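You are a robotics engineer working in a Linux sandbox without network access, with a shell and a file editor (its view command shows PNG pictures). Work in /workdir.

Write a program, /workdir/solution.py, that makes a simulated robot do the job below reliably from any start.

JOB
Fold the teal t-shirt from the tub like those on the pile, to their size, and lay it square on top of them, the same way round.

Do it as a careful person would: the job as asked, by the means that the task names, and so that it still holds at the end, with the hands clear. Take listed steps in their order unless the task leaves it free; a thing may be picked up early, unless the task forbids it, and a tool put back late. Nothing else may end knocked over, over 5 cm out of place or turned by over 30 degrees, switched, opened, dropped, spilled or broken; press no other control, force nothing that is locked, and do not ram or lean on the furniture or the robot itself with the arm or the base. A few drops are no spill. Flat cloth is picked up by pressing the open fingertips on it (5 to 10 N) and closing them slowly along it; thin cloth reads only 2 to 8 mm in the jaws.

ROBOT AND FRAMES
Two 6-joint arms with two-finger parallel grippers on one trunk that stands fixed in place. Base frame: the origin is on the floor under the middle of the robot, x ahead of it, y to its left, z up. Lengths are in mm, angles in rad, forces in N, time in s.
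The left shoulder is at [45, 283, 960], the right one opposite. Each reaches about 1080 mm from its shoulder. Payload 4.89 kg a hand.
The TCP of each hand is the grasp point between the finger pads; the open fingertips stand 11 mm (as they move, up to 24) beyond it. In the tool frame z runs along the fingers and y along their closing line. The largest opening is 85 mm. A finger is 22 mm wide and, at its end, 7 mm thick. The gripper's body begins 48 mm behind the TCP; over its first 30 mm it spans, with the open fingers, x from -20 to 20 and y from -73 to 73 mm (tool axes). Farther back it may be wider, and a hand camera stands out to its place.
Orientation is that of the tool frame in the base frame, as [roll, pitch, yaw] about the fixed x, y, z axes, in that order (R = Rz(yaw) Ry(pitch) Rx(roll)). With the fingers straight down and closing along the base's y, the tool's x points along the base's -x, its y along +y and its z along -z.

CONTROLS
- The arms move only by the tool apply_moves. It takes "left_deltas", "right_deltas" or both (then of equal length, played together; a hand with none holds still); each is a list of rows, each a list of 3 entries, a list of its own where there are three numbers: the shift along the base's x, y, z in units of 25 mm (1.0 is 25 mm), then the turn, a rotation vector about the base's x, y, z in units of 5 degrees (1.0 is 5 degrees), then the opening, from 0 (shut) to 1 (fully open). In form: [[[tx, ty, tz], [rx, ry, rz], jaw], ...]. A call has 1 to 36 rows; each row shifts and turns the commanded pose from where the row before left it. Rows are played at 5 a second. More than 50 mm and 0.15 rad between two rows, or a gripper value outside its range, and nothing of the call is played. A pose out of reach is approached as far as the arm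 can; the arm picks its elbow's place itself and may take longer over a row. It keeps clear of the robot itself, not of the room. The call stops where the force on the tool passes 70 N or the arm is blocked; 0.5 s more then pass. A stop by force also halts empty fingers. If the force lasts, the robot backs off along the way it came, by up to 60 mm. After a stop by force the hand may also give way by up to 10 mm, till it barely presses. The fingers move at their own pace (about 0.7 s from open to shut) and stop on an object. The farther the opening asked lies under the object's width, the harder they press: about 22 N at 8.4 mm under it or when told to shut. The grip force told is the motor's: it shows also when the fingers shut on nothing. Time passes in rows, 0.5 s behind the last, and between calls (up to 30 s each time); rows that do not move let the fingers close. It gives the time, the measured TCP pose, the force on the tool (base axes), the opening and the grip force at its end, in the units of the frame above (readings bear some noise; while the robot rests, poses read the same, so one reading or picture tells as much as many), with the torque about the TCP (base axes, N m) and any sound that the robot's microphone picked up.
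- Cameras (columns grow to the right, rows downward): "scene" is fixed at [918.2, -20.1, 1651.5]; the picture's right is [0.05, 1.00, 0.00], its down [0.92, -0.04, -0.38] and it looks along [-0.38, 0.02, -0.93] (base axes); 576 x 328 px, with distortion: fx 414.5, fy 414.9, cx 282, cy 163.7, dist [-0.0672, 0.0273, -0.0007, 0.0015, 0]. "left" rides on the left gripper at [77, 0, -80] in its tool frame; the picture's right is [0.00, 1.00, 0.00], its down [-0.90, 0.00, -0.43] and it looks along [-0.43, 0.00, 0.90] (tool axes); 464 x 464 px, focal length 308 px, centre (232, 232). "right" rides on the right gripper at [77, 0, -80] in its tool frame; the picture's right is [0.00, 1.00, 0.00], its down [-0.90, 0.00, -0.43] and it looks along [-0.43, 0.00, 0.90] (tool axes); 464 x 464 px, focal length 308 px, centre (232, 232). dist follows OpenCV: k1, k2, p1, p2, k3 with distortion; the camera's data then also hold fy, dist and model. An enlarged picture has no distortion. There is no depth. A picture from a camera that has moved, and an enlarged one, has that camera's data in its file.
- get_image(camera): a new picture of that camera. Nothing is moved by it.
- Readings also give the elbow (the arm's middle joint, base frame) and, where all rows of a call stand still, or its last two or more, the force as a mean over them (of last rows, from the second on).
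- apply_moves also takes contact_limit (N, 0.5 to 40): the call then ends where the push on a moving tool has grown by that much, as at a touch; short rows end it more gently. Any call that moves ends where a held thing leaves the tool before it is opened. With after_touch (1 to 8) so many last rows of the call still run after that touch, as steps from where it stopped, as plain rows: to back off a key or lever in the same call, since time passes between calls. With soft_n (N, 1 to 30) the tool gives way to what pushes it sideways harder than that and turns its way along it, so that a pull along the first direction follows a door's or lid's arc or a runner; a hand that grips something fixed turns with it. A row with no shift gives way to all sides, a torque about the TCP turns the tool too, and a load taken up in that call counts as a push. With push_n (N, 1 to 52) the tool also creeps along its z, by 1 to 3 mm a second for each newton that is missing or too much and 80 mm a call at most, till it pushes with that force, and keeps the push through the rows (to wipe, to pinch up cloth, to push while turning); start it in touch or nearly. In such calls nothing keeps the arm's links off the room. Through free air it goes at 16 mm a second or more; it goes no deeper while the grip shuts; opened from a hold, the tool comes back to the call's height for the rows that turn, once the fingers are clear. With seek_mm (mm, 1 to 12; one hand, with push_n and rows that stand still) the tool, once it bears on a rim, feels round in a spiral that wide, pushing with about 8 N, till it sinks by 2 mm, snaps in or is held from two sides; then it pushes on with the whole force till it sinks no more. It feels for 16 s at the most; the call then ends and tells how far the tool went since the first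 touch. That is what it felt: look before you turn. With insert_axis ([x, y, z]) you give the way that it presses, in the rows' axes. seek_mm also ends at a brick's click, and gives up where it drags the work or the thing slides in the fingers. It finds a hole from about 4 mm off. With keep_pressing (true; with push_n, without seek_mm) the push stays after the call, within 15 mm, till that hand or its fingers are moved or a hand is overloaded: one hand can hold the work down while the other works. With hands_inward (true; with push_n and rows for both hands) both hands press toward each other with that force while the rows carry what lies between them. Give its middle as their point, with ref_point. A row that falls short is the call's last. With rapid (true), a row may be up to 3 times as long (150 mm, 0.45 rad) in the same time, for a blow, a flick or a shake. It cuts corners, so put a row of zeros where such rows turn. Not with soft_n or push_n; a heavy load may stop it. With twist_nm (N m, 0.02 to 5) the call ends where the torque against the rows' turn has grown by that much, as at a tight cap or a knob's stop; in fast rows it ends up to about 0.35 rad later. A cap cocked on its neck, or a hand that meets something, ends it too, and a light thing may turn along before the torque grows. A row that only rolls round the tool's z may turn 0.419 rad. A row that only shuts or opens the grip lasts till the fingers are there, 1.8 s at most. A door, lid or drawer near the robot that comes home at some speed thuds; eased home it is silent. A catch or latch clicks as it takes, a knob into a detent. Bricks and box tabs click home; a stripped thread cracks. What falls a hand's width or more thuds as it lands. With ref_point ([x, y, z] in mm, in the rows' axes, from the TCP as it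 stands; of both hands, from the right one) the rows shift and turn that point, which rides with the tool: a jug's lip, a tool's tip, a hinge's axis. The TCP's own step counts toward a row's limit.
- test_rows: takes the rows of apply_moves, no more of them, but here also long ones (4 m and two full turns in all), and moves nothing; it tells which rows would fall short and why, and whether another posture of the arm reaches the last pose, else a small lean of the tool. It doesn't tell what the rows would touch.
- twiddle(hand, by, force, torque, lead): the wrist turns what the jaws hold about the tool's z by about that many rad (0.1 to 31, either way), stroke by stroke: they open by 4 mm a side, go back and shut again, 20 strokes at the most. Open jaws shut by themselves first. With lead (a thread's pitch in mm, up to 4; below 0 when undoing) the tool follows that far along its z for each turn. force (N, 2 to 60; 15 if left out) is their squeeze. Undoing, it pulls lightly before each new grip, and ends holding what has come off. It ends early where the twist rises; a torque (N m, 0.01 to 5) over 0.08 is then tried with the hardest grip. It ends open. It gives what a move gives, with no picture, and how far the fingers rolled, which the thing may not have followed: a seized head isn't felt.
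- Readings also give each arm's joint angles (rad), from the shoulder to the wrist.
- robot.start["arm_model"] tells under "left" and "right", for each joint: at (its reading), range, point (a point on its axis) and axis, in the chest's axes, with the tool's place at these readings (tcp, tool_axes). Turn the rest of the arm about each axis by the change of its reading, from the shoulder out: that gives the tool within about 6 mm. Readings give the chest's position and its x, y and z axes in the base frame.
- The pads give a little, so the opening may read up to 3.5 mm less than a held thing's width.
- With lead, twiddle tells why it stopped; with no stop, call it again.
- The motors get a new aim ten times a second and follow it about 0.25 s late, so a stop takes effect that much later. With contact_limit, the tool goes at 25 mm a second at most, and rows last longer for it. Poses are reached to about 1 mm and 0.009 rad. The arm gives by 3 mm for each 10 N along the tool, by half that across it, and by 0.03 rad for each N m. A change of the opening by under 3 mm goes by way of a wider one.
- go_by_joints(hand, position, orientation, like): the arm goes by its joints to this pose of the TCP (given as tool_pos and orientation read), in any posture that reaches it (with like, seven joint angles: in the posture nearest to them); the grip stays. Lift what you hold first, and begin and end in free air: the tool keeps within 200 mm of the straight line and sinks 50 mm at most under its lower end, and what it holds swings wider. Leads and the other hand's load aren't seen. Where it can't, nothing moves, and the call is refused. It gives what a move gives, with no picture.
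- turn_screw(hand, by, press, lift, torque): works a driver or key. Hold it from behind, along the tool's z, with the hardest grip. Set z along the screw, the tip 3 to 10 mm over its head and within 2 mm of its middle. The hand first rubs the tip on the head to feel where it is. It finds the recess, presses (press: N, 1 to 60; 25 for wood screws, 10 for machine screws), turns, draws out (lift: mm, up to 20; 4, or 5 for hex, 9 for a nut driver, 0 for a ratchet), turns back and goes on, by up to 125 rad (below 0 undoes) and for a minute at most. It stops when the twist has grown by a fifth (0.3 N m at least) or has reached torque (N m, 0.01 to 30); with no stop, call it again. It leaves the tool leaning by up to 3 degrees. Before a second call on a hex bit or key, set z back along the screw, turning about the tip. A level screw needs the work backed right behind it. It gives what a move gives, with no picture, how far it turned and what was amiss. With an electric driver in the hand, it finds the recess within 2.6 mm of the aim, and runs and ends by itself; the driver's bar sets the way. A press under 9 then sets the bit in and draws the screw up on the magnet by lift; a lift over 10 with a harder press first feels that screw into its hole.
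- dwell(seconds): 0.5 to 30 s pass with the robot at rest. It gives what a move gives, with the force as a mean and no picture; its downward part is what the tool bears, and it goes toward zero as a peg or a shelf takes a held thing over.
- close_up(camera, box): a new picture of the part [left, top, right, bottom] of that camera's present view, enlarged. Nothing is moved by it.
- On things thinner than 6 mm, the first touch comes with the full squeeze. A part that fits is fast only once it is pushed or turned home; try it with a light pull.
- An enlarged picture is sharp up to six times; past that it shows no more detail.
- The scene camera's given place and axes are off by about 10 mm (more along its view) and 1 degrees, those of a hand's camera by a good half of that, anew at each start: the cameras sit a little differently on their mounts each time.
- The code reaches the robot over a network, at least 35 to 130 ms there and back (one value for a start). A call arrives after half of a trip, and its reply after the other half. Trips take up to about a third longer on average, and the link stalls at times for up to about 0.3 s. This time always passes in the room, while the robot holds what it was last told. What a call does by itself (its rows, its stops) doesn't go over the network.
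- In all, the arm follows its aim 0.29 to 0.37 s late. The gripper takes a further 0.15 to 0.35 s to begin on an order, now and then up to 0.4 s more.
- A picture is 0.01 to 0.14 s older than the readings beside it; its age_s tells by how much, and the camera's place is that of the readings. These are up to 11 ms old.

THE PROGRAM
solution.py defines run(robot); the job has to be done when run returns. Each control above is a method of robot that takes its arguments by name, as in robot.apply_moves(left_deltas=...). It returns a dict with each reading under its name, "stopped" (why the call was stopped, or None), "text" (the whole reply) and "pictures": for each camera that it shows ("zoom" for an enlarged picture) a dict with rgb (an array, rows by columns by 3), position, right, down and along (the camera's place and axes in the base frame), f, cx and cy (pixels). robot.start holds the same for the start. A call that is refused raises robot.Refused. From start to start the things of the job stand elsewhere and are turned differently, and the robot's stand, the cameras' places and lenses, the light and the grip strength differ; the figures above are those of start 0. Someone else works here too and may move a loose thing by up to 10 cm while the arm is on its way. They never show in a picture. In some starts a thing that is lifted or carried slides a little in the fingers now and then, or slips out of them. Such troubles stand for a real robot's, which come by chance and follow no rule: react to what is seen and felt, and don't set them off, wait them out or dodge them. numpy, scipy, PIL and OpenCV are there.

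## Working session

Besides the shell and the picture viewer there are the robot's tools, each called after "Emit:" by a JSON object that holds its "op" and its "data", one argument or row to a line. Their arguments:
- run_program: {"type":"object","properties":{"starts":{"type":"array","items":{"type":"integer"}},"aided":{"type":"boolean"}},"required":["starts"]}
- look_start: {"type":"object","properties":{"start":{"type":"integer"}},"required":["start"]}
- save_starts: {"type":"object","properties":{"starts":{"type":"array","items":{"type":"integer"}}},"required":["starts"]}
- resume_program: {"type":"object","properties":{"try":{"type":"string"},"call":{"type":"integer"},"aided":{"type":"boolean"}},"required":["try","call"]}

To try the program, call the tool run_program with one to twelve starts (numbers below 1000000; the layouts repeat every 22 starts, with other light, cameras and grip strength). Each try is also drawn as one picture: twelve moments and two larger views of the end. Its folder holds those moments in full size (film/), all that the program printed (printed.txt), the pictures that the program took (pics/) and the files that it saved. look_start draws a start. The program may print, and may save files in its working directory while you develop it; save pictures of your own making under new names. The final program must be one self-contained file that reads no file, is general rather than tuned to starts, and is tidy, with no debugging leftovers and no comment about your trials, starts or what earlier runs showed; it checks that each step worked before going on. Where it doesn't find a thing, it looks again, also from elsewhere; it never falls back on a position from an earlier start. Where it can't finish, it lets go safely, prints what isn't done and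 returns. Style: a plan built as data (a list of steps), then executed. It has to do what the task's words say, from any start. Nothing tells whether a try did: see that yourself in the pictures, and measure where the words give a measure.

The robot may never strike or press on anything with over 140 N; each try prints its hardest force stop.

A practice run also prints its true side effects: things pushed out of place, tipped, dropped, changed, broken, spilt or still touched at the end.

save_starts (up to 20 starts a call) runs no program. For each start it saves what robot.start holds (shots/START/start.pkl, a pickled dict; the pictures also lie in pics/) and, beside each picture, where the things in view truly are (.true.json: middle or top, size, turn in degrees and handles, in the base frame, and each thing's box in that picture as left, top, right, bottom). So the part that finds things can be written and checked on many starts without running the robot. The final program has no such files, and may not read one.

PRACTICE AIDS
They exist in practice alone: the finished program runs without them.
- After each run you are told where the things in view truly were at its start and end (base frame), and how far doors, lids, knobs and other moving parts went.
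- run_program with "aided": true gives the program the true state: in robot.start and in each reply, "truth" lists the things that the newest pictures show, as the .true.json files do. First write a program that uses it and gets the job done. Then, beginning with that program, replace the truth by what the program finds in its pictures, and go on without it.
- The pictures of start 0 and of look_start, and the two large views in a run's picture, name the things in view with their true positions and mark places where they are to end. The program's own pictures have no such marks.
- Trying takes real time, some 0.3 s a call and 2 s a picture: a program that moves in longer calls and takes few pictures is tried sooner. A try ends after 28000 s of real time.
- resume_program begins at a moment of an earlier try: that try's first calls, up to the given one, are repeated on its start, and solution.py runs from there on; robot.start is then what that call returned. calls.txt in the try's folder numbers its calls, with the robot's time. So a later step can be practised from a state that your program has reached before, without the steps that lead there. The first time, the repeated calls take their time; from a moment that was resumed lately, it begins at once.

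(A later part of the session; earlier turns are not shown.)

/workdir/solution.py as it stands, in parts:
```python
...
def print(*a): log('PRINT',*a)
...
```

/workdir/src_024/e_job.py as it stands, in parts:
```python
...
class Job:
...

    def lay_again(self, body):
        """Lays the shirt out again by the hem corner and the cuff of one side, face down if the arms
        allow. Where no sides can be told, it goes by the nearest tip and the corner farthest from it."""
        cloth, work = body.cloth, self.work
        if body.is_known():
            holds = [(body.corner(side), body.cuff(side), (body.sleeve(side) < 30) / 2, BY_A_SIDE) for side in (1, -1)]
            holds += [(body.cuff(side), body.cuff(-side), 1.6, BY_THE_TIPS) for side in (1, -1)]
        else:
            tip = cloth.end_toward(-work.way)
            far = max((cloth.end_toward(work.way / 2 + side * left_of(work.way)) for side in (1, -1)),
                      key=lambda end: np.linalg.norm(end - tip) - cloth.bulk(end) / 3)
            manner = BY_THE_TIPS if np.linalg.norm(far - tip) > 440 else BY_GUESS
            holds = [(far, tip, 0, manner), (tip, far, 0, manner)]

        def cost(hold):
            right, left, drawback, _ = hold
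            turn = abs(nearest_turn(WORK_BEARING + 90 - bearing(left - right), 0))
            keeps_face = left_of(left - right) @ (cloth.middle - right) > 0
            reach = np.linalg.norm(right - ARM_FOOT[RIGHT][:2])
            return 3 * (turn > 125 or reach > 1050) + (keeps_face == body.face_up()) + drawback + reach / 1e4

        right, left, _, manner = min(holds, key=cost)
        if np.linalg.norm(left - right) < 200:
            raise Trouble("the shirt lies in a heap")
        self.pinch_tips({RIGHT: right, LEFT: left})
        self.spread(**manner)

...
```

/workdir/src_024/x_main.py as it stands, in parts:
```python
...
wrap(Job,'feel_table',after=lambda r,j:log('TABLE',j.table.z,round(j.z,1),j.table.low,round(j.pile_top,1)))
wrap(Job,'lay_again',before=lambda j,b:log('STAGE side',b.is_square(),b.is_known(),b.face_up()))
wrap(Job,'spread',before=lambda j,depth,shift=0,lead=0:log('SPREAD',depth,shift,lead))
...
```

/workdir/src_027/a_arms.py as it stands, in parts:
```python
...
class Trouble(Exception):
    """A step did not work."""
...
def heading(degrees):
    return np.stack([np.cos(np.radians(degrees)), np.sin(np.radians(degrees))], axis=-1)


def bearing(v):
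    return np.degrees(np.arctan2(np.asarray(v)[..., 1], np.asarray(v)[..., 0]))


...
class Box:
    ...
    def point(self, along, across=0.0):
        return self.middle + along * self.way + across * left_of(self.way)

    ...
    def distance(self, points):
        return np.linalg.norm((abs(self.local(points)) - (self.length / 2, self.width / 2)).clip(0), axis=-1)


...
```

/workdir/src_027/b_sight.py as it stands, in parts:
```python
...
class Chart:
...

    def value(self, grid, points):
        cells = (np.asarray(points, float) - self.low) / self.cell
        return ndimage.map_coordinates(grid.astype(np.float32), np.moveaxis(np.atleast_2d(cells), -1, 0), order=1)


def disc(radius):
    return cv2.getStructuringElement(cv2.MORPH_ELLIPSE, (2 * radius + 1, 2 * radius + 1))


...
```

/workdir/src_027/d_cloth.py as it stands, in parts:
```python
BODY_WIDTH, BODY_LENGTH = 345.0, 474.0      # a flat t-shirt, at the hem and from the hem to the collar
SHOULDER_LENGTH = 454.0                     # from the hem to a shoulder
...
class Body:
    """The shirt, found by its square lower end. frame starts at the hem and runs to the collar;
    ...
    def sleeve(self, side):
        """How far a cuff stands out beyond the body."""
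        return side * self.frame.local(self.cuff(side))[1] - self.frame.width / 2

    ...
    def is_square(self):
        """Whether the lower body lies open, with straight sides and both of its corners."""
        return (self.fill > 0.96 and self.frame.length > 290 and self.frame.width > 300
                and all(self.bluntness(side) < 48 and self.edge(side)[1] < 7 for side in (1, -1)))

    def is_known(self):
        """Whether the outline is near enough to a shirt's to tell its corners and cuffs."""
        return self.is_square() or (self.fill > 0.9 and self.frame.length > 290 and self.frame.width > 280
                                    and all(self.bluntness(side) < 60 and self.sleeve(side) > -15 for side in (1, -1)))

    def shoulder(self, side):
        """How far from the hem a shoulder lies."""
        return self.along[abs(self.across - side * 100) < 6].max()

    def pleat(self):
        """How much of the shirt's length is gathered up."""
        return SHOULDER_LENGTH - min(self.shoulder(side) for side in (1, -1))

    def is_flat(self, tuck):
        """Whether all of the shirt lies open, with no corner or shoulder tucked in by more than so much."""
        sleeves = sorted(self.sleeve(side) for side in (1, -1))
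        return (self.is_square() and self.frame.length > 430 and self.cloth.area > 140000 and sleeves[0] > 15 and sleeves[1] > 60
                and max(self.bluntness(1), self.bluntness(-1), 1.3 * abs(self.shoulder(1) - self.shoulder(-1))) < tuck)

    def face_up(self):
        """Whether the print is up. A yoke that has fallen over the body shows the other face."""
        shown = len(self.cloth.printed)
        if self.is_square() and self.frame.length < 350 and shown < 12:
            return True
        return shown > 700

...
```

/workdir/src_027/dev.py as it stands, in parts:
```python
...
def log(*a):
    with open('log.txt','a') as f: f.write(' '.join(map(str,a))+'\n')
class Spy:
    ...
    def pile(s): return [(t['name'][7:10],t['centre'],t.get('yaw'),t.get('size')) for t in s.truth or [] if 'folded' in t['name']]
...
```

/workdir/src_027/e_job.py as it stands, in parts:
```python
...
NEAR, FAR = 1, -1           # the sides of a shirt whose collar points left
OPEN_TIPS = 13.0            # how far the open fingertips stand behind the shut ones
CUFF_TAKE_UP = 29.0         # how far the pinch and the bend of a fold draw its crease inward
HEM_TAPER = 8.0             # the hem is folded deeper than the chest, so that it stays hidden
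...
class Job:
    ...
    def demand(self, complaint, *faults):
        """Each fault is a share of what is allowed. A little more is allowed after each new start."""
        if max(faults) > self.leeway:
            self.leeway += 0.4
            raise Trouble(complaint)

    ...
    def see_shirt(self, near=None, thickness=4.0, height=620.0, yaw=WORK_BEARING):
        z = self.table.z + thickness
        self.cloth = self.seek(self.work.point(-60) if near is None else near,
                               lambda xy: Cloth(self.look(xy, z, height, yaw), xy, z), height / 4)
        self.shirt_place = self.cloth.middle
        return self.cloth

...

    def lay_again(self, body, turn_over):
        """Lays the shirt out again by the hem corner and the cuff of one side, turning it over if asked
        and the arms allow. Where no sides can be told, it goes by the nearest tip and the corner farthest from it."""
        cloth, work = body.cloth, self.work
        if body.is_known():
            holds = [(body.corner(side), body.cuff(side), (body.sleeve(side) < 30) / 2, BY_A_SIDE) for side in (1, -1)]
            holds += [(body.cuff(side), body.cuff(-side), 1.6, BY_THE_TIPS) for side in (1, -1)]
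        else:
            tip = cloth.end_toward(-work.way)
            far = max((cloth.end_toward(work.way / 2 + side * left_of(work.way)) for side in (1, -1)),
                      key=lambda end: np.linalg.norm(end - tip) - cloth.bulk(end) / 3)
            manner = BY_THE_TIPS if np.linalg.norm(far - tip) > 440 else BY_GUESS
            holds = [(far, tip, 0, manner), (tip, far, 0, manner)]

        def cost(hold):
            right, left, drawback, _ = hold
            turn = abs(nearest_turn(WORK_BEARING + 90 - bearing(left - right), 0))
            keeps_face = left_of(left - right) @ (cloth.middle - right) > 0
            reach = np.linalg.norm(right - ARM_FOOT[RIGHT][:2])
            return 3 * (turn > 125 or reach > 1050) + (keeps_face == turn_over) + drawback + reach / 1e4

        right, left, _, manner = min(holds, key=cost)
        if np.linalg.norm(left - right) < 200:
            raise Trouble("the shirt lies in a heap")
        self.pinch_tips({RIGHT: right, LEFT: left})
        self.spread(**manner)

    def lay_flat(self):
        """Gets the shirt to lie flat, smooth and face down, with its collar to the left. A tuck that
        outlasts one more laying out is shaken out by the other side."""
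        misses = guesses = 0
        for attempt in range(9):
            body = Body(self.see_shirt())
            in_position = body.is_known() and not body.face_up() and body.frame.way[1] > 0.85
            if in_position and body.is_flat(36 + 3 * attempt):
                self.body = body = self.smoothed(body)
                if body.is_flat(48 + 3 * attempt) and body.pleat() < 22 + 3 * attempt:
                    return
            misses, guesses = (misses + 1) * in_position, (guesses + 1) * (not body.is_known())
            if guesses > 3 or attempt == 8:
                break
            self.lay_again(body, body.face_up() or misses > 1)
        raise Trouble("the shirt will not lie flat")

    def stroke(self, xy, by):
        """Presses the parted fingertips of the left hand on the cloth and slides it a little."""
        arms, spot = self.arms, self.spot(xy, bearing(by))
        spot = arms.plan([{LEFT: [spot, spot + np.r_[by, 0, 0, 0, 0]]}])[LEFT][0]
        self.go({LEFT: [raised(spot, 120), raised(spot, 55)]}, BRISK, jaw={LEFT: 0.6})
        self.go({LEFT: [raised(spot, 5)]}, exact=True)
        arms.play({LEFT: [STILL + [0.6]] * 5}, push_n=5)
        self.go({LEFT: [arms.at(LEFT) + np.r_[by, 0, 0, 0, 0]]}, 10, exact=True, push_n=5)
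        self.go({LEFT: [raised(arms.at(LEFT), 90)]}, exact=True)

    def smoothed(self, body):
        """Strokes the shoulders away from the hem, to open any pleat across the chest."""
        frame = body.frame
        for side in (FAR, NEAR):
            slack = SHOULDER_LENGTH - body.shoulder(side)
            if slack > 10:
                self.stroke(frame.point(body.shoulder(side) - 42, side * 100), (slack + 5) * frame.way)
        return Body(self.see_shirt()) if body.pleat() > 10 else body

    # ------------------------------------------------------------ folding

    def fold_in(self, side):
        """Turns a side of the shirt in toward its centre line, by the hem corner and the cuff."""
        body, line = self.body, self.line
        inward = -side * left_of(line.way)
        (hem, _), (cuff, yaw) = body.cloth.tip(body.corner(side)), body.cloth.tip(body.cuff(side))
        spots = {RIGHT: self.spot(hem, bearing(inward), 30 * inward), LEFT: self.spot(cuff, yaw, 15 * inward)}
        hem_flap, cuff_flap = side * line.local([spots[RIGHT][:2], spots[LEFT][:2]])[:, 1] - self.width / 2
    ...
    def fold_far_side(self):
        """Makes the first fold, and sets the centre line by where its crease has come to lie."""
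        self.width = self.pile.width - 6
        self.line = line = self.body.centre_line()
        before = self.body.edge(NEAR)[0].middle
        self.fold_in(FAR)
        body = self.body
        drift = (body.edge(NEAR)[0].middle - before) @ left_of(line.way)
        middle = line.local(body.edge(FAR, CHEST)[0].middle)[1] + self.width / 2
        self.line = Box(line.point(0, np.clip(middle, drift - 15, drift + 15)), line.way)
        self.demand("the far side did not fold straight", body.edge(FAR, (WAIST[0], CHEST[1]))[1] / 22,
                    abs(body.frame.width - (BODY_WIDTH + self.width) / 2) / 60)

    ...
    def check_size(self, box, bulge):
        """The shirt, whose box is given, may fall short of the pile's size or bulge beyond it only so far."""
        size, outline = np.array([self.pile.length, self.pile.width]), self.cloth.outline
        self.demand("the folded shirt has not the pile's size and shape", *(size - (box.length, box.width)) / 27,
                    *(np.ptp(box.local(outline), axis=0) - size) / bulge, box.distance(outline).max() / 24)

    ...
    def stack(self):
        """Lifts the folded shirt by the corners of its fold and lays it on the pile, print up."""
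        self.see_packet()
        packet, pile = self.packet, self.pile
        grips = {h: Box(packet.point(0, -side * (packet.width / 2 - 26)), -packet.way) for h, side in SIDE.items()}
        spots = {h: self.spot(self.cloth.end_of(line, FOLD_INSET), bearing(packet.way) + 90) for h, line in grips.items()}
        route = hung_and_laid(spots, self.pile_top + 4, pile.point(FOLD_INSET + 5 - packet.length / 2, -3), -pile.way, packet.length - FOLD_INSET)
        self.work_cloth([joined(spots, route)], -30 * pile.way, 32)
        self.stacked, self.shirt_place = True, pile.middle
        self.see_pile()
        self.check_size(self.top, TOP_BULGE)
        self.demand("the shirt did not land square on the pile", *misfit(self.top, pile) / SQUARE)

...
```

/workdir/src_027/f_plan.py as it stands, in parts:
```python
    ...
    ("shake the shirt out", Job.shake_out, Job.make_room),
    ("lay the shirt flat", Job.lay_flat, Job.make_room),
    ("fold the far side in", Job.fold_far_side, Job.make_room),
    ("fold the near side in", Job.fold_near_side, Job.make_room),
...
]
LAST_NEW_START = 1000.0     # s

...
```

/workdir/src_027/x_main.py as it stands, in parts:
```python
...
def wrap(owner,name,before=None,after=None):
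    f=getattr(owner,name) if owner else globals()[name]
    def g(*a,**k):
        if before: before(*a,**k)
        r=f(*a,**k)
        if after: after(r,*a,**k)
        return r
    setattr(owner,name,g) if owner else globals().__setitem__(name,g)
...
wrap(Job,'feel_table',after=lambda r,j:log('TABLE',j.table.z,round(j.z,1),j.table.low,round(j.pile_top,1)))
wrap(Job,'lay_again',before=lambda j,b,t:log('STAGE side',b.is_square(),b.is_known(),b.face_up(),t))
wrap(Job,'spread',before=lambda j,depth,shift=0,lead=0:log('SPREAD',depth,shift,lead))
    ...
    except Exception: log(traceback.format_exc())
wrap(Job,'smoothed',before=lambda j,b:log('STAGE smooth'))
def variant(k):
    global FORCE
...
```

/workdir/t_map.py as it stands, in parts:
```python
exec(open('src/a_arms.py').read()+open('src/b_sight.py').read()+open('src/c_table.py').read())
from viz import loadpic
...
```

View /workdir/pics/m.png

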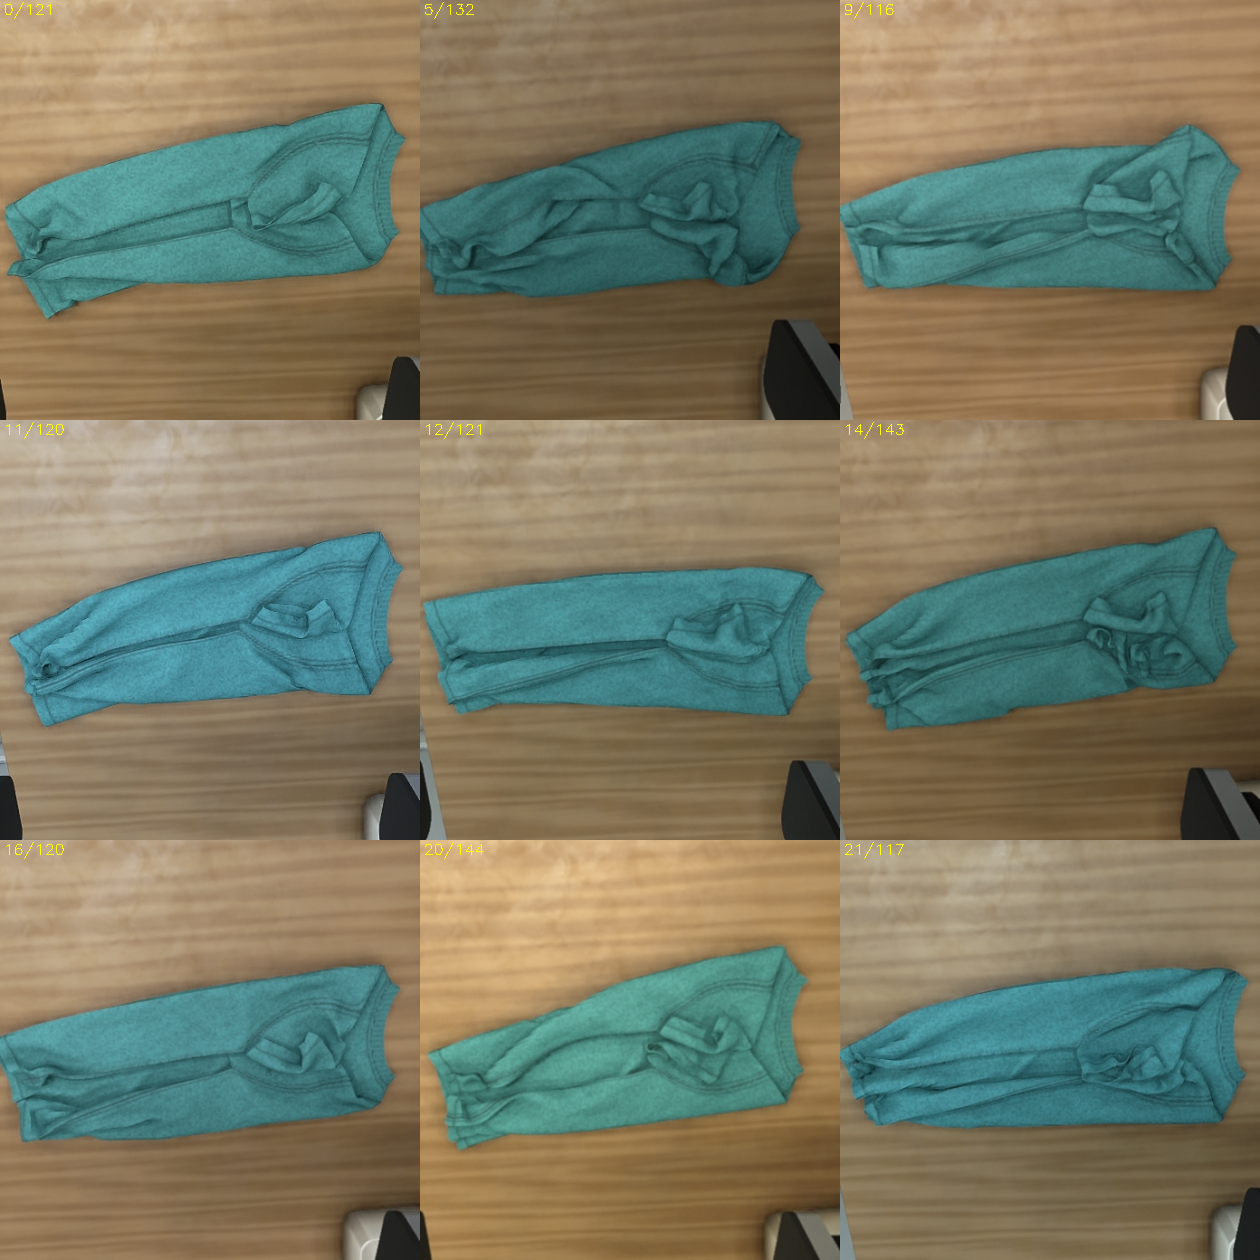

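```bash
cd /workdir; python3 - <<'E'
import re
def sub(path,old,new):
    s=open(path).read(); assert s.count(old)==1,(path,old,s.count(old)); open(path,'w').write(s.replace(old,new))
d='src/d_cloth.py'; e='src/e_job.py'; f='src/f_plan.py'
s=open(d).read()
a=s.index('    def is_flat(self, tuck):'); b=s.index('    def face_up(self):')
s=s[:a]+'''    def is_open(self):
        """Whether all of the shirt lies open, sleeves and yoke too, but for a pleat across the chest."""
        sleeves = sorted(self.sleeve(side) for side in (1, -1))
        return self.is_square() and self.frame.length > 400 and sleeves[0] > 15 and sleeves[1] > 60

'''+s[b:]
open(d,'w').write(s)
s=open(e).read()
a=s.index('    def lay_flat(self):'); b=s.index('    def stroke(self')
s=s[:a]+'''    def lay_open(self):
        """Gets the shirt to lie open and face down, with its collar to the left. A tuck that
        outlasts one more laying out calls for a new start."""
        misses = 0
        for left in range(5, -1, -1):
            self.body = body = Body(self.see_shirt())
            in_position = body.is_known() and not body.face_up() and body.frame.way[1] > 0.85
            if in_position and body.is_open():
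                return
            misses += in_position
            if misses > 1 or not left:
                raise Trouble("the shirt will not lie open")
            self.lay_again(body)

'''+s[b:]
a=s.index('    def smoothed(self, body):'); b=s.index('    # ------------------------------------------------------------ folding')
s=s[:a]+'''    def smooth(self):
        """Strokes the shoulders away from the hem for as long as that opens a pleat across the chest."""
        body, before = self.body, np.inf
        while body.is_open() and 10 < body.pleat() < before - 10:
            for side in (FAR, NEAR):
                slack = SHOULDER_LENGTH - body.shoulder(side)
                if slack > 10:
                    self.stroke(body.frame.point(body.shoulder(side) - 42, side * 100), min(slack + 2, 50) * body.frame.way)
            before, body = body.pleat(), Body(self.see_shirt(), heading(bearing(body.frame.way) + np.arange(-21, 22, 3)))
        if not body.is_open():
            raise Trouble("the shirt no longer lies open")
        self.demand("the shirt does not lie flat", body.pleat() / 28, (BODY_WIDTH - body.frame.width) / 32)
        self.body = body

'''+s[b:]
open(e,'w').write(s)
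sub(e,'''    def lay_again(self, body, turn_over):
        """Lays the shirt out again by the hem corner and the cuff of one side, turning it over if asked
        and the arms allow. Where no sides can be told, it goes by the nearest tip and the corner farthest from it."""''',
'''    def lay_again(self, body):
        """Lays the shirt out again by the hem corner and the cuff of one side, face down if the arms
        allow. Where no sides can be told, it goes by the nearest tip and the corner farthest from it."""''')
sub(e,'(keeps_face == turn_over)','(keeps_face == body.face_up())')
sub(e,'CUFF_TAKE_UP = 29.0','CUFF_TAKE_UP = 31.0')
sub(e,'self.width = self.pile.width - 6','self.width = self.pile.width + 2')
sub(e,'box.distance(outline).max() / 24','box.distance(outline).max() / 29')
sub(e,'FOLD_INSET + 5 - packet.length / 2','FOLD_INSET + 10 - packet.length / 2')
sub(e,'self.leeway += 0.4','self.leeway += 0.2')
sub(f,'''    ("lay the shirt flat", Job.lay_flat, Job.make_room),
''','''    ("lay the shirt out face down", Job.lay_open, Job.make_room),
    ("smooth the shirt", Job.smooth, Job.make_room),
''')
sub(f,'LAST_NEW_START = 1000.0     # s','LAST_NEW_START = 1200.0     # s')
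x='src/x_main.py'
sub(x,"before=lambda j,b,t:log('STAGE side',b.is_square(),b.is_known(),b.face_up(),t))","before=lambda j,b:log('STAGE side',b.is_square(),b.is_known(),b.face_up()))")
sub(x,"wrap(Job,'smoothed',before=lambda j,b:log('STAGE smooth'))\n","")
E
./mk.sh a_arms.py b_sight.py c_table.py d_cloth.py e_job.py f_plan.py dev.py x_main.py; cat dry.py | head -80; python3 dry.py 0 7 9 19 2>&1 | tail -30
```

```text
"""kinematic stand-in with drawn pictures, to catch slips of the pen and reach problems before a real try"""
import sys,os,importlib.util,numpy as np,pickle,json,glob,cv2,inspect
from scipy.spatial.transform import Rotation as Rot
import lib; from viz import loadpic
sp=importlib.util.spec_from_file_location('s','solution.py'); S=importlib.util.module_from_spec(sp); sp.loader.exec_module(S)
import t_opt
S.SHOULDER_LENGTH=470; S.BODY_LENGTH=480
TB=pickle.load(open('tb.pkl','rb'))
H=[(0,172),(270,160),(262,192),(340,245),(425,135),(467,55),(452,0)]
TEE=np.array(H+[(a,-b) for a,b in H[::-1]],float)-(233,0)
def rect(l,w): return np.array([(-l,-w),(l,-w),(l,w),(-l,w)])/2
class Fake:
    class Refused(Exception): pass
    def __init__(s,k,script):
        s.k=k; s.script=script
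        s.start=pickle.load(open(f'shots/{k}/start.pkl','rb')); s.st=dict(s.start); s.st['text']='t'; s.n=0; s.calls=0
        s.P=[loadpic(f) for f in sorted(glob.glob(f'keep/020_start{k}/pics/*.png')) if '000_' not in f][:9]
        s.tub=S.Box(*TB[k]['tub'],240,190); s.shape=None; s.minsep=1e9
    def apply_moves(s,**kw):
        s.calls+=1; bad=set(); tr={}; LK={}; clr=99; wall=99
        for h in('left','right'):
            rows=kw.get(h+'_deltas')
            p=np.array(s.st[h+'_tool_pos'],float);R=Rot.from_euler('xyz',s.st[h+'_orientation']);m=3 if kw.get('rapid') else 1
            tr[h]=[p-R.apply([0,0,240])]
            LK[h]=[t_opt.links2(h,p,R.as_matrix())]
            if rows is None: continue
            assert 1<=len(rows)<=36; json.dumps(rows)
            if kw.get('contact_limit',9)<=3 and len(kw)>2: rows=rows[:len(rows)//3]
            q0=lib.ik(h,p,R.as_matrix()); tr[h]=[]; LK[h]=[]
            for d,w,j in rows:
                assert np.linalg.norm(d)*25<=50*m and np.radians(np.linalg.norm(w)*5)<=.15*m and 0<=j<=1,(d,w,j)
                p+=np.array(d)*25;R=Rot.from_rotvec(np.array(w)*5,degrees=True)*R; tr[h].append(p-R.apply([0,0,240]))
                r=lib.ik(h,p,R.as_matrix())
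                LK[h].append(t_opt.links2(h,p,R.as_matrix())); wall=min(wall,TB[s.k]['high'][0]-(LK[h][-1][0][:,0]+LK[h][-1][1]).max())
                clr=min(clr,(p+R.apply([77,0,-85]))[2]-28-740,(p+R.apply([[a,b,-48] for a in(-20,20) for b in(-73,73)]))[:,2].min()-740)
                if r is None: bad.add((h,'none')); continue
                q,st=r
                for nm,c in dict(stretch=st>.99,q4=q[3]>2.8,q5=not -1.1<q[4]<4.7,q6=not .3<q[5]<2.84,q7=abs(q[6])>3.0 or (q0 and abs(q[6]-q0[0][6])>2),q2=not -1.6<q[1]<1.9,low=p[2]<750,near=p[0]<230).items():
                    if c: bad.add((h,nm))
                q0=r
            if kw.get('push_n'): p[2]-=6
            s.st['stopped']=None
            if s.stage.startswith('feel') and 'contact_limit' in kw: p[2]=751; s.st['stopped']='touch'
            s.st[h+'_tool_pos']=p.tolist();s.st[h+'_orientation']=R.as_euler('xyz').tolist();s.st[h+'_width']=max(4,j*85);n=len(rows)
        sep=np.linalg.norm(np.array(tr['left'])-np.array(tr['right']),axis=1).min()
        g=min(t_opt.gap2(LK['left'][min(i,len(LK['left'])-1)],LK['right'][min(i,len(LK['right'])-1)]) for i in range(n))
        if g<35: bad.add(('gap',round(g)))
        if clr<15: bad.add(('table',round(clr)))
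        if wall<50: bad.add(('wall',round(wall)))
        if bad: print(s.k,'call',s.calls,s.stage[:14],[f.function for f in inspect.stack()[1:8] if f.function not in('play','move','go','g','experiment','apply_moves','run','<module>')],bad,np.round(s.st['left_tool_pos']),np.round(s.st['right_tool_pos']))
        s.st['t']=round(s.st['t']+n*.2+.7+(1.8 if kw.get('push_n') else 0),1); return dict(s.st)
    def dwell(s,seconds): s.st['stopped']=None; return dict(s.st)
    def get_image(s,camera):
        s.n+=1
        if s.n<=len(s.P): return {'pictures':{camera:s.P[s.n-1]}}
        p=np.array(s.st[camera+'_tool_pos']);R=Rot.from_euler('xyz',s.st[camera+'_orientation'])
        c=dict(position=p+R.apply([77,0,-80]),right=R.apply([0,1,0]),down=R.apply([-.903,0,-.429]),along=R.apply([-.429,0,.903]),f=308.2,cx=232.,cy=232.)
        im=np.zeros((464,464,3),np.uint8); im[:]=(160,128,88)
        for xy,z,col in s.script(s,[f for f in inspect.stack()[1:24]]):
            cv2.fillPoly(im,[(np.nan_to_num(lib.project(c,np.c_[xy,np.full(len(xy),z)]))*8).astype(np.int32)],col,cv2.LINE_AA,3)
        c['rgb']=im; return {'pictures':{camera:c}}
TEAL=(60,140,135)
def put(B,xy): return np.array([B.point(*q) for q in xy])
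def script(s,stack):
    j=[f.frame.f_locals['self'] for f in stack if isinstance(f.frame.f_locals.get('self'),S.Job)][0]; W=j.work; T=j.table
    names=[f.function for f in stack]
    if 'see_tub' in names:
        if j.tub_home is not None: s.tub=j.tub
        return [(put(s.tub,rect(240,190)),810,(230,230,230))]
    st=s.stage; WH=(230,230,220); c=s.col; RED=(200,60,50)
    if stack[[f.function for f in stack].index('seek')].frame.f_locals.get('found') is None if 'seek' in names else True: s.i+=1
    line=S.Box((max(T.low[0]+230,500)+60,T.low[1]+385),(110,530)); lz=np.array([(-240,0),(-100,60),(245,10),(245,-10),(-100,-60)])
    def tee(way,mid,up,lo=-999,hi=999,top=999):
        F=S.Box(mid,way); t=TEE.copy(); t[:,1]=t[:,1].clip(lo,hi); t[:,0]=t[:,0].clip(None,top)
        return [(put(F,t),744,TEAL)]+[(put(S.Box(F.point(97),way),rect(60,60)),744,WH)]*up
    pile=[(put(j.pile,rect(227,202)),j.pile_z,RED),(put(S.Box(j.pile.point(-50),j.pile.way),rect(60,60)),j.pile_z,WH)]
    if j.stacked: return pile+[(put(S.Box(j.pile.point(1,-4),S.heading(S.bearing(j.pile.way)+3)),rect(238,205)),788,TEAL),(put(S.Box(j.pile.point(-20),j.pile.way),rect(60,60)),788,WH)]
    if 'see_pile' in names: return pile
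    if st.startswith('shake'): return [([put(S.Box(TB[s.k]['shirt'],(1,1)),rect(200,150)),put(line,lz),put(line,lz)][s.i-1],744,TEAL)]
    if st.startswith('lay the shirt flat'): return tee(W.way,W.point(45),0,top=125) if c==1 else tee(S.heading(-95),W.point(5,10),0)
AttributeError: 'Job' object has no attribute 'packet'

7 PRINT Could not lay the shirt out face down: 'Job' object has no attribute 'packet'
7 t 110.3 pics 15 cpu 2
9 call 12 feel the table ['feel_table', 'carry_out'] {('left', 'low')} [625. 545. 751.] [ 430. -205. 1107.]
ne 1335, in get_image
    r=s.r.get_image(camera=camera); s.n+=1; s.truth=r.get('truth') or s.truth; log(f'#{s.n} pic {camera}'); return r
  File "/workdir/dry.py", line 59, in get_image
    for xy,z,col in s.script(s,[f for f in inspect.stack()[1:24]]):
                    ~~~~~~~~^^^^^^^^^^^^^^^^^^^^^^^^^^^^^^^^^^^^^^
  File "/workdir/dry.py", line 86, in script
    return [(put(j.packet,rect(232,203)),754,TEAL)]
                 ^^^^^^^^
AttributeError: 'Job' object has no attribute 'packet'

9 PRINT Could not lay the shirt out face down: 'Job' object has no attribute 'packet'
9 t 107.9 pics 15 cpu 2
19 call 12 feel the table ['feel_table', 'carry_out'] {('left', 'low')} [535. 180. 751.] [ 430. -555. 1113.]
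ne 1335, in get_image
    r=s.r.get_image(camera=camera); s.n+=1; s.truth=r.get('truth') or s.truth; log(f'#{s.n} pic {camera}'); return r
  File "/workdir/dry.py", line 59, in get_image
    for xy,z,col in s.script(s,[f for f in inspect.stack()[1:24]]):
                    ~~~~~~~~^^^^^^^^^^^^^^^^^^^^^^^^^^^^^^^^^^^^^^
  File "/workdir/dry.py", line 86, in script
    return [(put(j.packet,rect(232,203)),754,TEAL)]
                 ^^^^^^^^
AttributeError: 'Job' object has no attribute 'packet'

19 PRINT Could not lay the shirt out face down: 'Job' object has no attribute 'packet'
19 t 116.4 pics 15 cpu 2
```

```bash
cd /workdir; sed -n 80,100p dry.py
```

```text
    if st.startswith('lay the shirt flat'): return tee(W.way,W.point(45),0,top=125) if c==1 else tee(S.heading(-95),W.point(5,10),0)
    way=S.heading(95); mid=W.point(5,35)
    if st.startswith('side') or st.startswith('smooth'): return tee(way,mid,0)
    if st.startswith('fold the far'): return tee(way,mid,0,-100,999)
    if st.startswith('fold the near'): return tee(way,mid,0,-100,98)
    if st.startswith('make'): return [(put(S.Box(j.shirt_place,(1,1)),rect(200,150)),744,TEAL)]
    return [(put(j.packet,rect(232,203)),754,TEAL)]
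if __name__=='__main__':
  import time
  if os.path.exists('log.txt'): os.remove('log.txt')
  lg=S.log
  for k in map(int,sys.argv[1:]):
    f=Fake(abs(k)%100,script); f.stage=''; f.col=1 if k<100 else -1; f.i=0
    def log(*a):
        t=' '.join(map(str,a)); lg(*a)
        if t.startswith('STAGE'): f.stage=t[6:]; f.i=0
        if t.startswith('PRINT'): print(k,t)
        if 'Traceback' in t: print(t[-500:])
    S.log=log
    pl=S.Arms.plan
    def plan(a,routes):
```

```bash
cd /workdir; sed -i "s/st.startswith('lay the shirt flat')/st.startswith('lay the shirt out')/" dry.py; python3 dry.py 0 7 9 19 2>&1 | tail -30; grep -E 'GATE|BODY|STAGE sm' log.txt | head -20
```

```text
0 call 12 feel the table ['feel_table', 'carry_out'] {('left', 'low')} [535. 380. 751.] [ 430. -355. 1103.]
0 PRINT Could not smooth the shirt: the shirt does not lie flat
0 t 163.5 pics 17 cpu 2
7 call 12 feel the table ['feel_table', 'carry_out'] {('left', 'low')} [625. 630. 751.] [ 430. -105. 1102.]
7 PRINT The shirt lies folded on the pile.
7 t 278.5 pics 28 cpu 4
9 call 12 feel the table ['feel_table', 'carry_out'] {('left', 'low')} [625. 545. 751.] [ 430. -205. 1107.]
9 PRINT The shirt lies folded on the pile.
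9 t 273.9 pics 28 cpu 5
19 call 12 feel the table ['feel_table', 'carry_out'] {('left', 'low')} [535. 180. 751.] [ 430. -555. 1113.]
19 call 65 fold the far s ['work_cloth', 'fold_in'] {('table', 12)} [548. 105. 779.] [ 555. -216.  771.]
19 call 66 fold the far s ['let_go', 'work_cloth', 'fold_in'] {('table', 12)} [508. 101. 895.] [ 515. -220.  887.]
19 PRINT The shirt lies folded on the pile.
19 t 280.8 pics 28 cpu 5
BODY fill 1.00 [327,192] way -6.0 362x337 A 128 blunt [2, 4] stray [1, 1] slv [79, 70] print 0 sh [355, 359]
BODY fill 1.01 [544,-22] way 96.0 466x337 A 161 blunt [3, 3] stray [1, 1] slv [71, 78] print 0 sh [442, 446]
STAGE smooth the shirt t 135.6
BODY fill 1.01 [544,-22] way 96.0 466x337 A 161 blunt [3, 3] stray [1, 1] slv [71, 78] print 0 sh [442, 446]
GATE the shirt does not lie flat [1.02 0.26] REFUSE
BODY fill 1.00 [428,451] way -6.0 366x339 A 132 blunt [2, 4] stray [1, 1] slv [79, 72] print 0 sh [361, 364]
BODY fill 1.01 [641,234] way 93.0 473x340 A 165 blunt [5, 10] stray [1, 1] slv [84, 68] print 0 sh [453, 447]
STAGE smooth the shirt t 130.1
BODY fill 1.01 [641,234] way 93.0 473x340 A 165 blunt [5, 10] stray [1, 1] slv [84, 68] print 0 sh [453, 447]
GATE the shirt does not lie flat [0.83 0.16] 
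BODY fill 0.90 [608,232] way 94.3 468x271 A 128 blunt [2, 3] stray [1, 1] slv [76, -3] print 0 sh [429, 461]
GATE the far side did not fold straight [0.05 0.06] 
BODY fill 0.69 [644,235] way 94.3 468x201 A 91 blunt [4, 3] stray [1, 1] slv [2, -4] print 0 sh [432, 428]
GATE the near side did not fold straigh [ 0.16 -0.02] 
GATE the folded shirt has not the pile' [-0.23 -0.06  0.25  0.12  0.04] 
GATE the folded shirt has not the pile' [-0.1   0.06  0.16  0.01  0.05] 
GATE the folded shirt has not the pile' [-0.33 -0.04  0.27  0.09  0.05] 
GATE the shirt did not land square on t [0.16 0.32] 
GATE the folded shirt has not the pile' [-0.37 -0.08  0.3   0.12  0.05] 
GATE the shirt does not lie square on t [0. 0.] 
```

```bash
cd /workdir; sed -i 's/for left in range(5, -1, -1):/for tries_left in range(5, -1, -1):/; s/if misses > 1 or not left:/if misses > 1 or not tries_left:/' src/e_job.py; ./mk.sh a_arms.py b_sight.py c_table.py d_cloth.py e_job.py f_plan.py; python3 -m pyflakes solution.py 2>&1 | head; python3 - <<'E'
import ast,re
s=open('/workdir/solution.py').read(); t=ast.parse(s)
names=[n.name for n in ast.walk(t) if isinstance(n,(ast.FunctionDef,ast.ClassDef))]+[x.id for n in t.body if isinstance(n,ast.Assign) for tg in n.targets for x in ast.walk(tg) if isinstance(x,ast.Name)]
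print([n for n in set(names) if len(re.findall(r'\b'+n+r'\b',s))<2])
print(max(map(len,s.split('\n'))),len(s.split('\n')))
import importlib.util
sp=importlib.util.spec_from_file_location('s','/workdir/solution.py'); S=importlib.util.module_from_spec(sp); sp.loader.exec_module(S); print('ok')
E
cp -r src src_028; cp solution.py sol_028.py
```

```text
python3.13: No module named pyflakes
['value']
147 1309
ok
```

```bash
cd /workdir; python3 - <<'E'
p='src/b_sight.py'; s=open(p).read()
a=s.index('\n    def value(self'); b=s.index('\n\ndef disc')
s=s[:a]+s[b:]; open(p,'w').write(s)
E
sed -n '/def area/,/def disc/p' src/b_sight.py; grep -n "\.value(" *.py src/*.py | head -3; ./mk.sh a_arms.py b_sight.py c_table.py d_cloth.py e_job.py f_plan.py; python3 -c "import solution"; rm -rf src_028; cp -r src src_028; cp solution.py sol_028.py
```

```text
    def area(self, mask):
        return mask.sum() * self.cell ** 2


def disc(radius):
```

Emit:
{"op": "run_program", "data": {
  "starts": [111,112,113,114,116,117,118,120,123,125,127,128],
  "aided": false
}}

```text
start 111: the program ran to its end; ended at 380 s after 154 calls; force stops 0; side effects: none; picture: runs/028_start111/film.png
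truly, at the start (base frame, mm): teal t-shirt middle [772.0, 20.0, 777.0], its own corners (two of the hem, then the upper outer ends) [[745.0, -59.0, 742.0], [747.0, 29.0, 741.0], [875.0, 20.0, 741.0], [687.0, -20.0, 742.0]], the middle of its top edge [855.0, 87.0, 742.0], 16% lying open; washing tub middle [442.0, 89.0, 775.0], turned 10.0 degrees
truly, at the end (base frame, mm): teal t-shirt middle [474.0, 830.0, 798.0], its own corners (two of the hem, then the upper outer ends) [[534.0, 926.0, 783.0], [559.0, 842.0, 791.0], [526.0, 854.0, 791.0], [526.0, 826.0, 817.0]], the middle of its top edge [574.0, 908.0, 773.0], 27% lying open
The shirt lies folded on the pile.

start 112: the program ran to its end; ended at 593 s after 220 calls; force stops 0; side effects: none; picture: runs/028_start112/film.png
truly, at the start (base frame, mm): teal t-shirt middle [765.0, -29.0, 777.0], its own corners (two of the hem, then the upper outer ends) [[775.0, -111.0, 742.0], [739.0, -31.0, 741.0], [857.0, 16.0, 741.0], [705.0, -102.0, 742.0]], the middle of its top edge [810.0, 68.0, 742.0], 16% lying open; washing tub middle [480.0, 41.0, 775.0], turned 8.0 degrees
truly, at the end (base frame, mm): teal t-shirt middle [417.0, 749.0, 797.0], its own corners (two of the hem, then the upper outer ends) [[470.0, 773.0, 788.0], [478.0, 699.0, 794.0], [458.0, 745.0, 804.0], [499.0, 807.0, 782.0]], the middle of its top edge [538.0, 660.0, 768.0], 29% lying open
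Could not fold the shirt in half: the folded shirt has not the pile's size and shape
The shirt lies folded on the pile.

start 113: the program ran to its end; ended at 336 s after 134 calls; force stops 0; side effects: none; picture: runs/028_start113/film.png
truly, at the start (base frame, mm): teal t-shirt middle [660.0, -15.0, 777.0], its own corners (two of the hem, then the upper outer ends) [[635.0, -94.0, 741.0], [635.0, -6.0, 741.0], [763.0, -12.0, 741.0], [575.0, -56.0, 742.0]], the middle of its top edge [741.0, 54.0, 742.0], 16% lying open; washing tub middle [415.0, 16.0, 775.0], turned 7.0 degrees
truly, at the end (base frame, mm): 
The shirt lies folded on the pile.

start 114: the program ran to its end; ended at 359 s after 162 calls; force stops 0; side effects: none; picture: runs/028_start114/film.png
truly, at the start (base frame, mm): teal t-shirt middle [729.0, 123.0, 777.0], its own corners (two of the hem, then the upper outer ends) [[740.0, 41.0, 742.0], [703.0, 121.0, 741.0], [821.0, 170.0, 741.0], [670.0, 50.0, 742.0]], the middle of its top edge [773.0, 221.0, 742.0], 16% lying open; washing tub middle [439.0, 174.0, 775.0], turned -2.0 degrees
truly, at the end (base frame, mm): 
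The shirt lies folded on the pile.

start 116: the program ran to its end; ended at 336 s after 134 calls; force stops 0; side effects: none; picture: runs/028_start116/film.png
truly, at the start (base frame, mm): teal t-shirt middle [704.0, 50.0, 777.0], its own corners (two of the hem, then the upper outer ends) [[682.0, -30.0, 742.0], [679.0, 58.0, 741.0], [806.0, 57.0, 741.0], [621.0, 5.0, 742.0]], the middle of its top edge [782.0, 122.0, 742.0], 16% lying open
truly, at the end (base frame, mm): 
The shirt lies folded on the pile.

start 117: the program ran to its end; ended at 555 s after 223 calls; force stops 0; side effects: none; picture: runs/028_start117/film.png
truly, at the start (base frame, mm): teal t-shirt middle [866.0, 281.0, 777.0], its own corners (two of the hem, then the upper outer ends) [[836.0, 204.0, 742.0], [842.0, 291.0, 741.0], [969.0, 276.0, 741.0], [779.0, 246.0, 742.0]], the middle of its top edge [952.0, 344.0, 742.0], 16% lying open; washing tub middle [527.0, 326.0, 775.0], turned -27.0 degrees
truly, at the end (base frame, mm): teal t-shirt middle [515.0, 1127.0, 799.0], its own corners (two of the hem, then the upper outer ends) [[583.0, 1193.0, 794.0], [641.0, 1118.0, 778.0], [574.0, 1098.0, 812.0], [546.0, 1135.0, 802.0]], the middle of its top edge [638.0, 1127.0, 787.0], 26% lying open
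Could not fold the shirt in half: the folded shirt has not the pile's size and shape
The shirt lies folded on the pile.

start 118: the program ran to its end; ended at 360 s after 143 calls; force stops 0; side effects: none; picture: runs/028_start118/film.png
truly, at the start (base frame, mm): teal t-shirt middle [702.0, 301.0, 777.0], its own corners (two of the hem, then the upper outer ends) [[684.0, 220.0, 742.0], [677.0, 307.0, 741.0], [804.0, 313.0, 741.0], [622.0, 252.0, 742.0]], the middle of its top edge [777.0, 377.0, 743.0], 16% lying open; washing tub middle [412.0, 339.0, 775.0], turned -22.0 degrees
truly, at the end (base frame, mm): 
The shirt lies folded on the pile.

start 120: the program ran to its end; ended at 502 s after 195 calls; force stops 0; side effects: none; picture: runs/028_start120/film.png
truly, at the start (base frame, mm): teal t-shirt middle [796.0, 97.0, 777.0], its own corners (two of the hem, then the upper outer ends) [[812.0, 16.0, 742.0], [770.0, 92.0, 741.0], [884.0, 149.0, 741.0], [742.0, 20.0, 742.0]], the middle of its top edge [834.0, 197.0, 743.0], 16% lying open; washing tub middle [418.0, 186.0, 775.0], turned -17.0 degrees
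truly, at the end (base frame, mm): 
Could not smooth the shirt: the shirt does not lie flat
The shirt lies folded on the pile.

start 123: the program ran to its end; ended at 369 s after 143 calls; force stops 0; side effects: none; picture: runs/028_start123/film.png
truly, at the start (base frame, mm): teal t-shirt middle [796.0, 66.0, 777.0], its own corners (two of the hem, then the upper outer ends) [[783.0, -16.0, 741.0], [770.0, 71.0, 741.0], [897.0, 84.0, 741.0], [719.0, 13.0, 742.0]], the middle of its top edge [866.0, 146.0, 742.0], 16% lying open; washing tub middle [574.0, 138.0, 775.0], turned 30.0 degrees
truly, at the end (base frame, mm): teal t-shirt middle [577.0, 840.0, 801.0], its own corners (two of the hem, then the upper outer ends) [[647.0, 929.0, 789.0], [641.0, 866.0, 808.0], [637.0, 838.0, 803.0], [561.0, 877.0, 800.0]], the middle of its top edge [697.0, 846.0, 773.0], 25% lying open
The shirt lies folded on the pile.

start 125: the program ran to its end; ended at 350 s after 138 calls; force stops 0; side effects: none; picture: runs/028_start125/film.png
truly, at the start (base frame, mm): teal t-shirt middle [783.0, 72.0, 777.0], its own corners (two of the hem, then the upper outer ends) [[775.0, -11.0, 741.0], [757.0, 75.0, 741.0], [883.0, 96.0, 741.0], [709.0, 13.0, 742.0]], the middle of its top edge [848.0, 156.0, 743.0], 16% lying open; washing tub middle [408.0, 139.0, 775.0], turned 2.0 degrees
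truly, at the end (base frame, mm): teal t-shirt middle [447.0, 840.0, 799.0], its own corners (two of the hem, then the upper outer ends) [[566.0, 893.0, 782.0], [538.0, 818.0, 803.0], [498.0, 796.0, 814.0], [461.0, 817.0, 821.0]], the middle of its top edge [554.0, 850.0, 784.0], 25% lying open
The shirt lies folded on the pile.

start 127: the program ran to its end; ended at 812 s after 306 calls; force stops 0; side effects: none; picture: runs/028_start127/film.png
truly, at the start (base frame, mm): teal t-shirt middle [744.0, 40.0, 777.0], its own corners (two of the hem, then the upper outer ends) [[719.0, -39.0, 742.0], [719.0, 49.0, 741.0], [847.0, 43.0, 741.0], [659.0, -1.0, 742.0]], the middle of its top edge [825.0, 109.0, 742.0], 16% lying open; washing tub middle [464.0, 128.0, 775.0], turned 15.0 degrees
truly, at the end (base frame, mm): 
Could not smooth the shirt: the shirt does not lie flat
Could not lay the shirt out face down: the shirt will not lie open
The shirt lies folded on the pile.

start 128: the program ran to its end; ended at 309 s after 129 calls; force stops 0; side effects: none; picture: runs/028_start128/film.png
truly, at the start (base frame, mm): teal t-shirt middle [778.0, 31.0, 777.0], its own corners (two of the hem, then the upper outer ends) [[783.0, -52.0, 741.0], [752.0, 30.0, 741.0], [873.0, 70.0, 741.0], [714.0, -37.0, 742.0]], the middle of its top edge [830.0, 124.0, 742.0], 16% lying open; washing tub middle [427.0, 89.0, 775.0], turned 19.0 degrees
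truly, at the end (base frame, mm): 
The shirt lies folded on the pile.
```

```bash
cd /workdir; ls runs/028_start111 runs/028_start111/film; cat films.py; tail -12 runs/028_start111/calls.txt | cut -c1-150
```

```text
runs/028_start111:
calls.txt
film
film.png
pics
printed.txt
solution.py

runs/028_start111/film:
00_0s.png
01_19s.png
02_45s.png
03_67s.png
04_88s.png
05_114s.png
06_151s.png
07_182s.png
08_219s.png
09_259s.png
10_322s.png
11_380s.png
import cv2,sys,numpy as np
run=sys.argv[1]; rows=[]
for k in sys.argv[2:]:
    im=cv2.imread(f'runs/{run}_start{k}/film.png'); t=[im[r*200:(r+1)*200,c*320+40:(c+1)*320] for r in(1,2) for c in range(4)]
    t=[im[r*200:(r+1)*200,c*320:(c+1)*320] for r in(1,2) for c in range(4)][1:7]
    row=np.hstack(t).copy(); cv2.putText(row,k,(60,16),0,.6,(0,255,255),2); rows.append(row)
cv2.imwrite('pics/m.png',np.vstack(rows))
143 358.5 s apply_moves
144 358.6 s get_image
145 361.1 s apply_moves
146 361.1 s get_image
147 363.5 s apply_moves
148 366.4 s apply_moves
149 368.4 s apply_moves
150 372.9 s apply_moves
151 375.5 s apply_moves
152 377.4 s apply_moves
153 377.5 s get_image
154 379.5 s apply_moves
```

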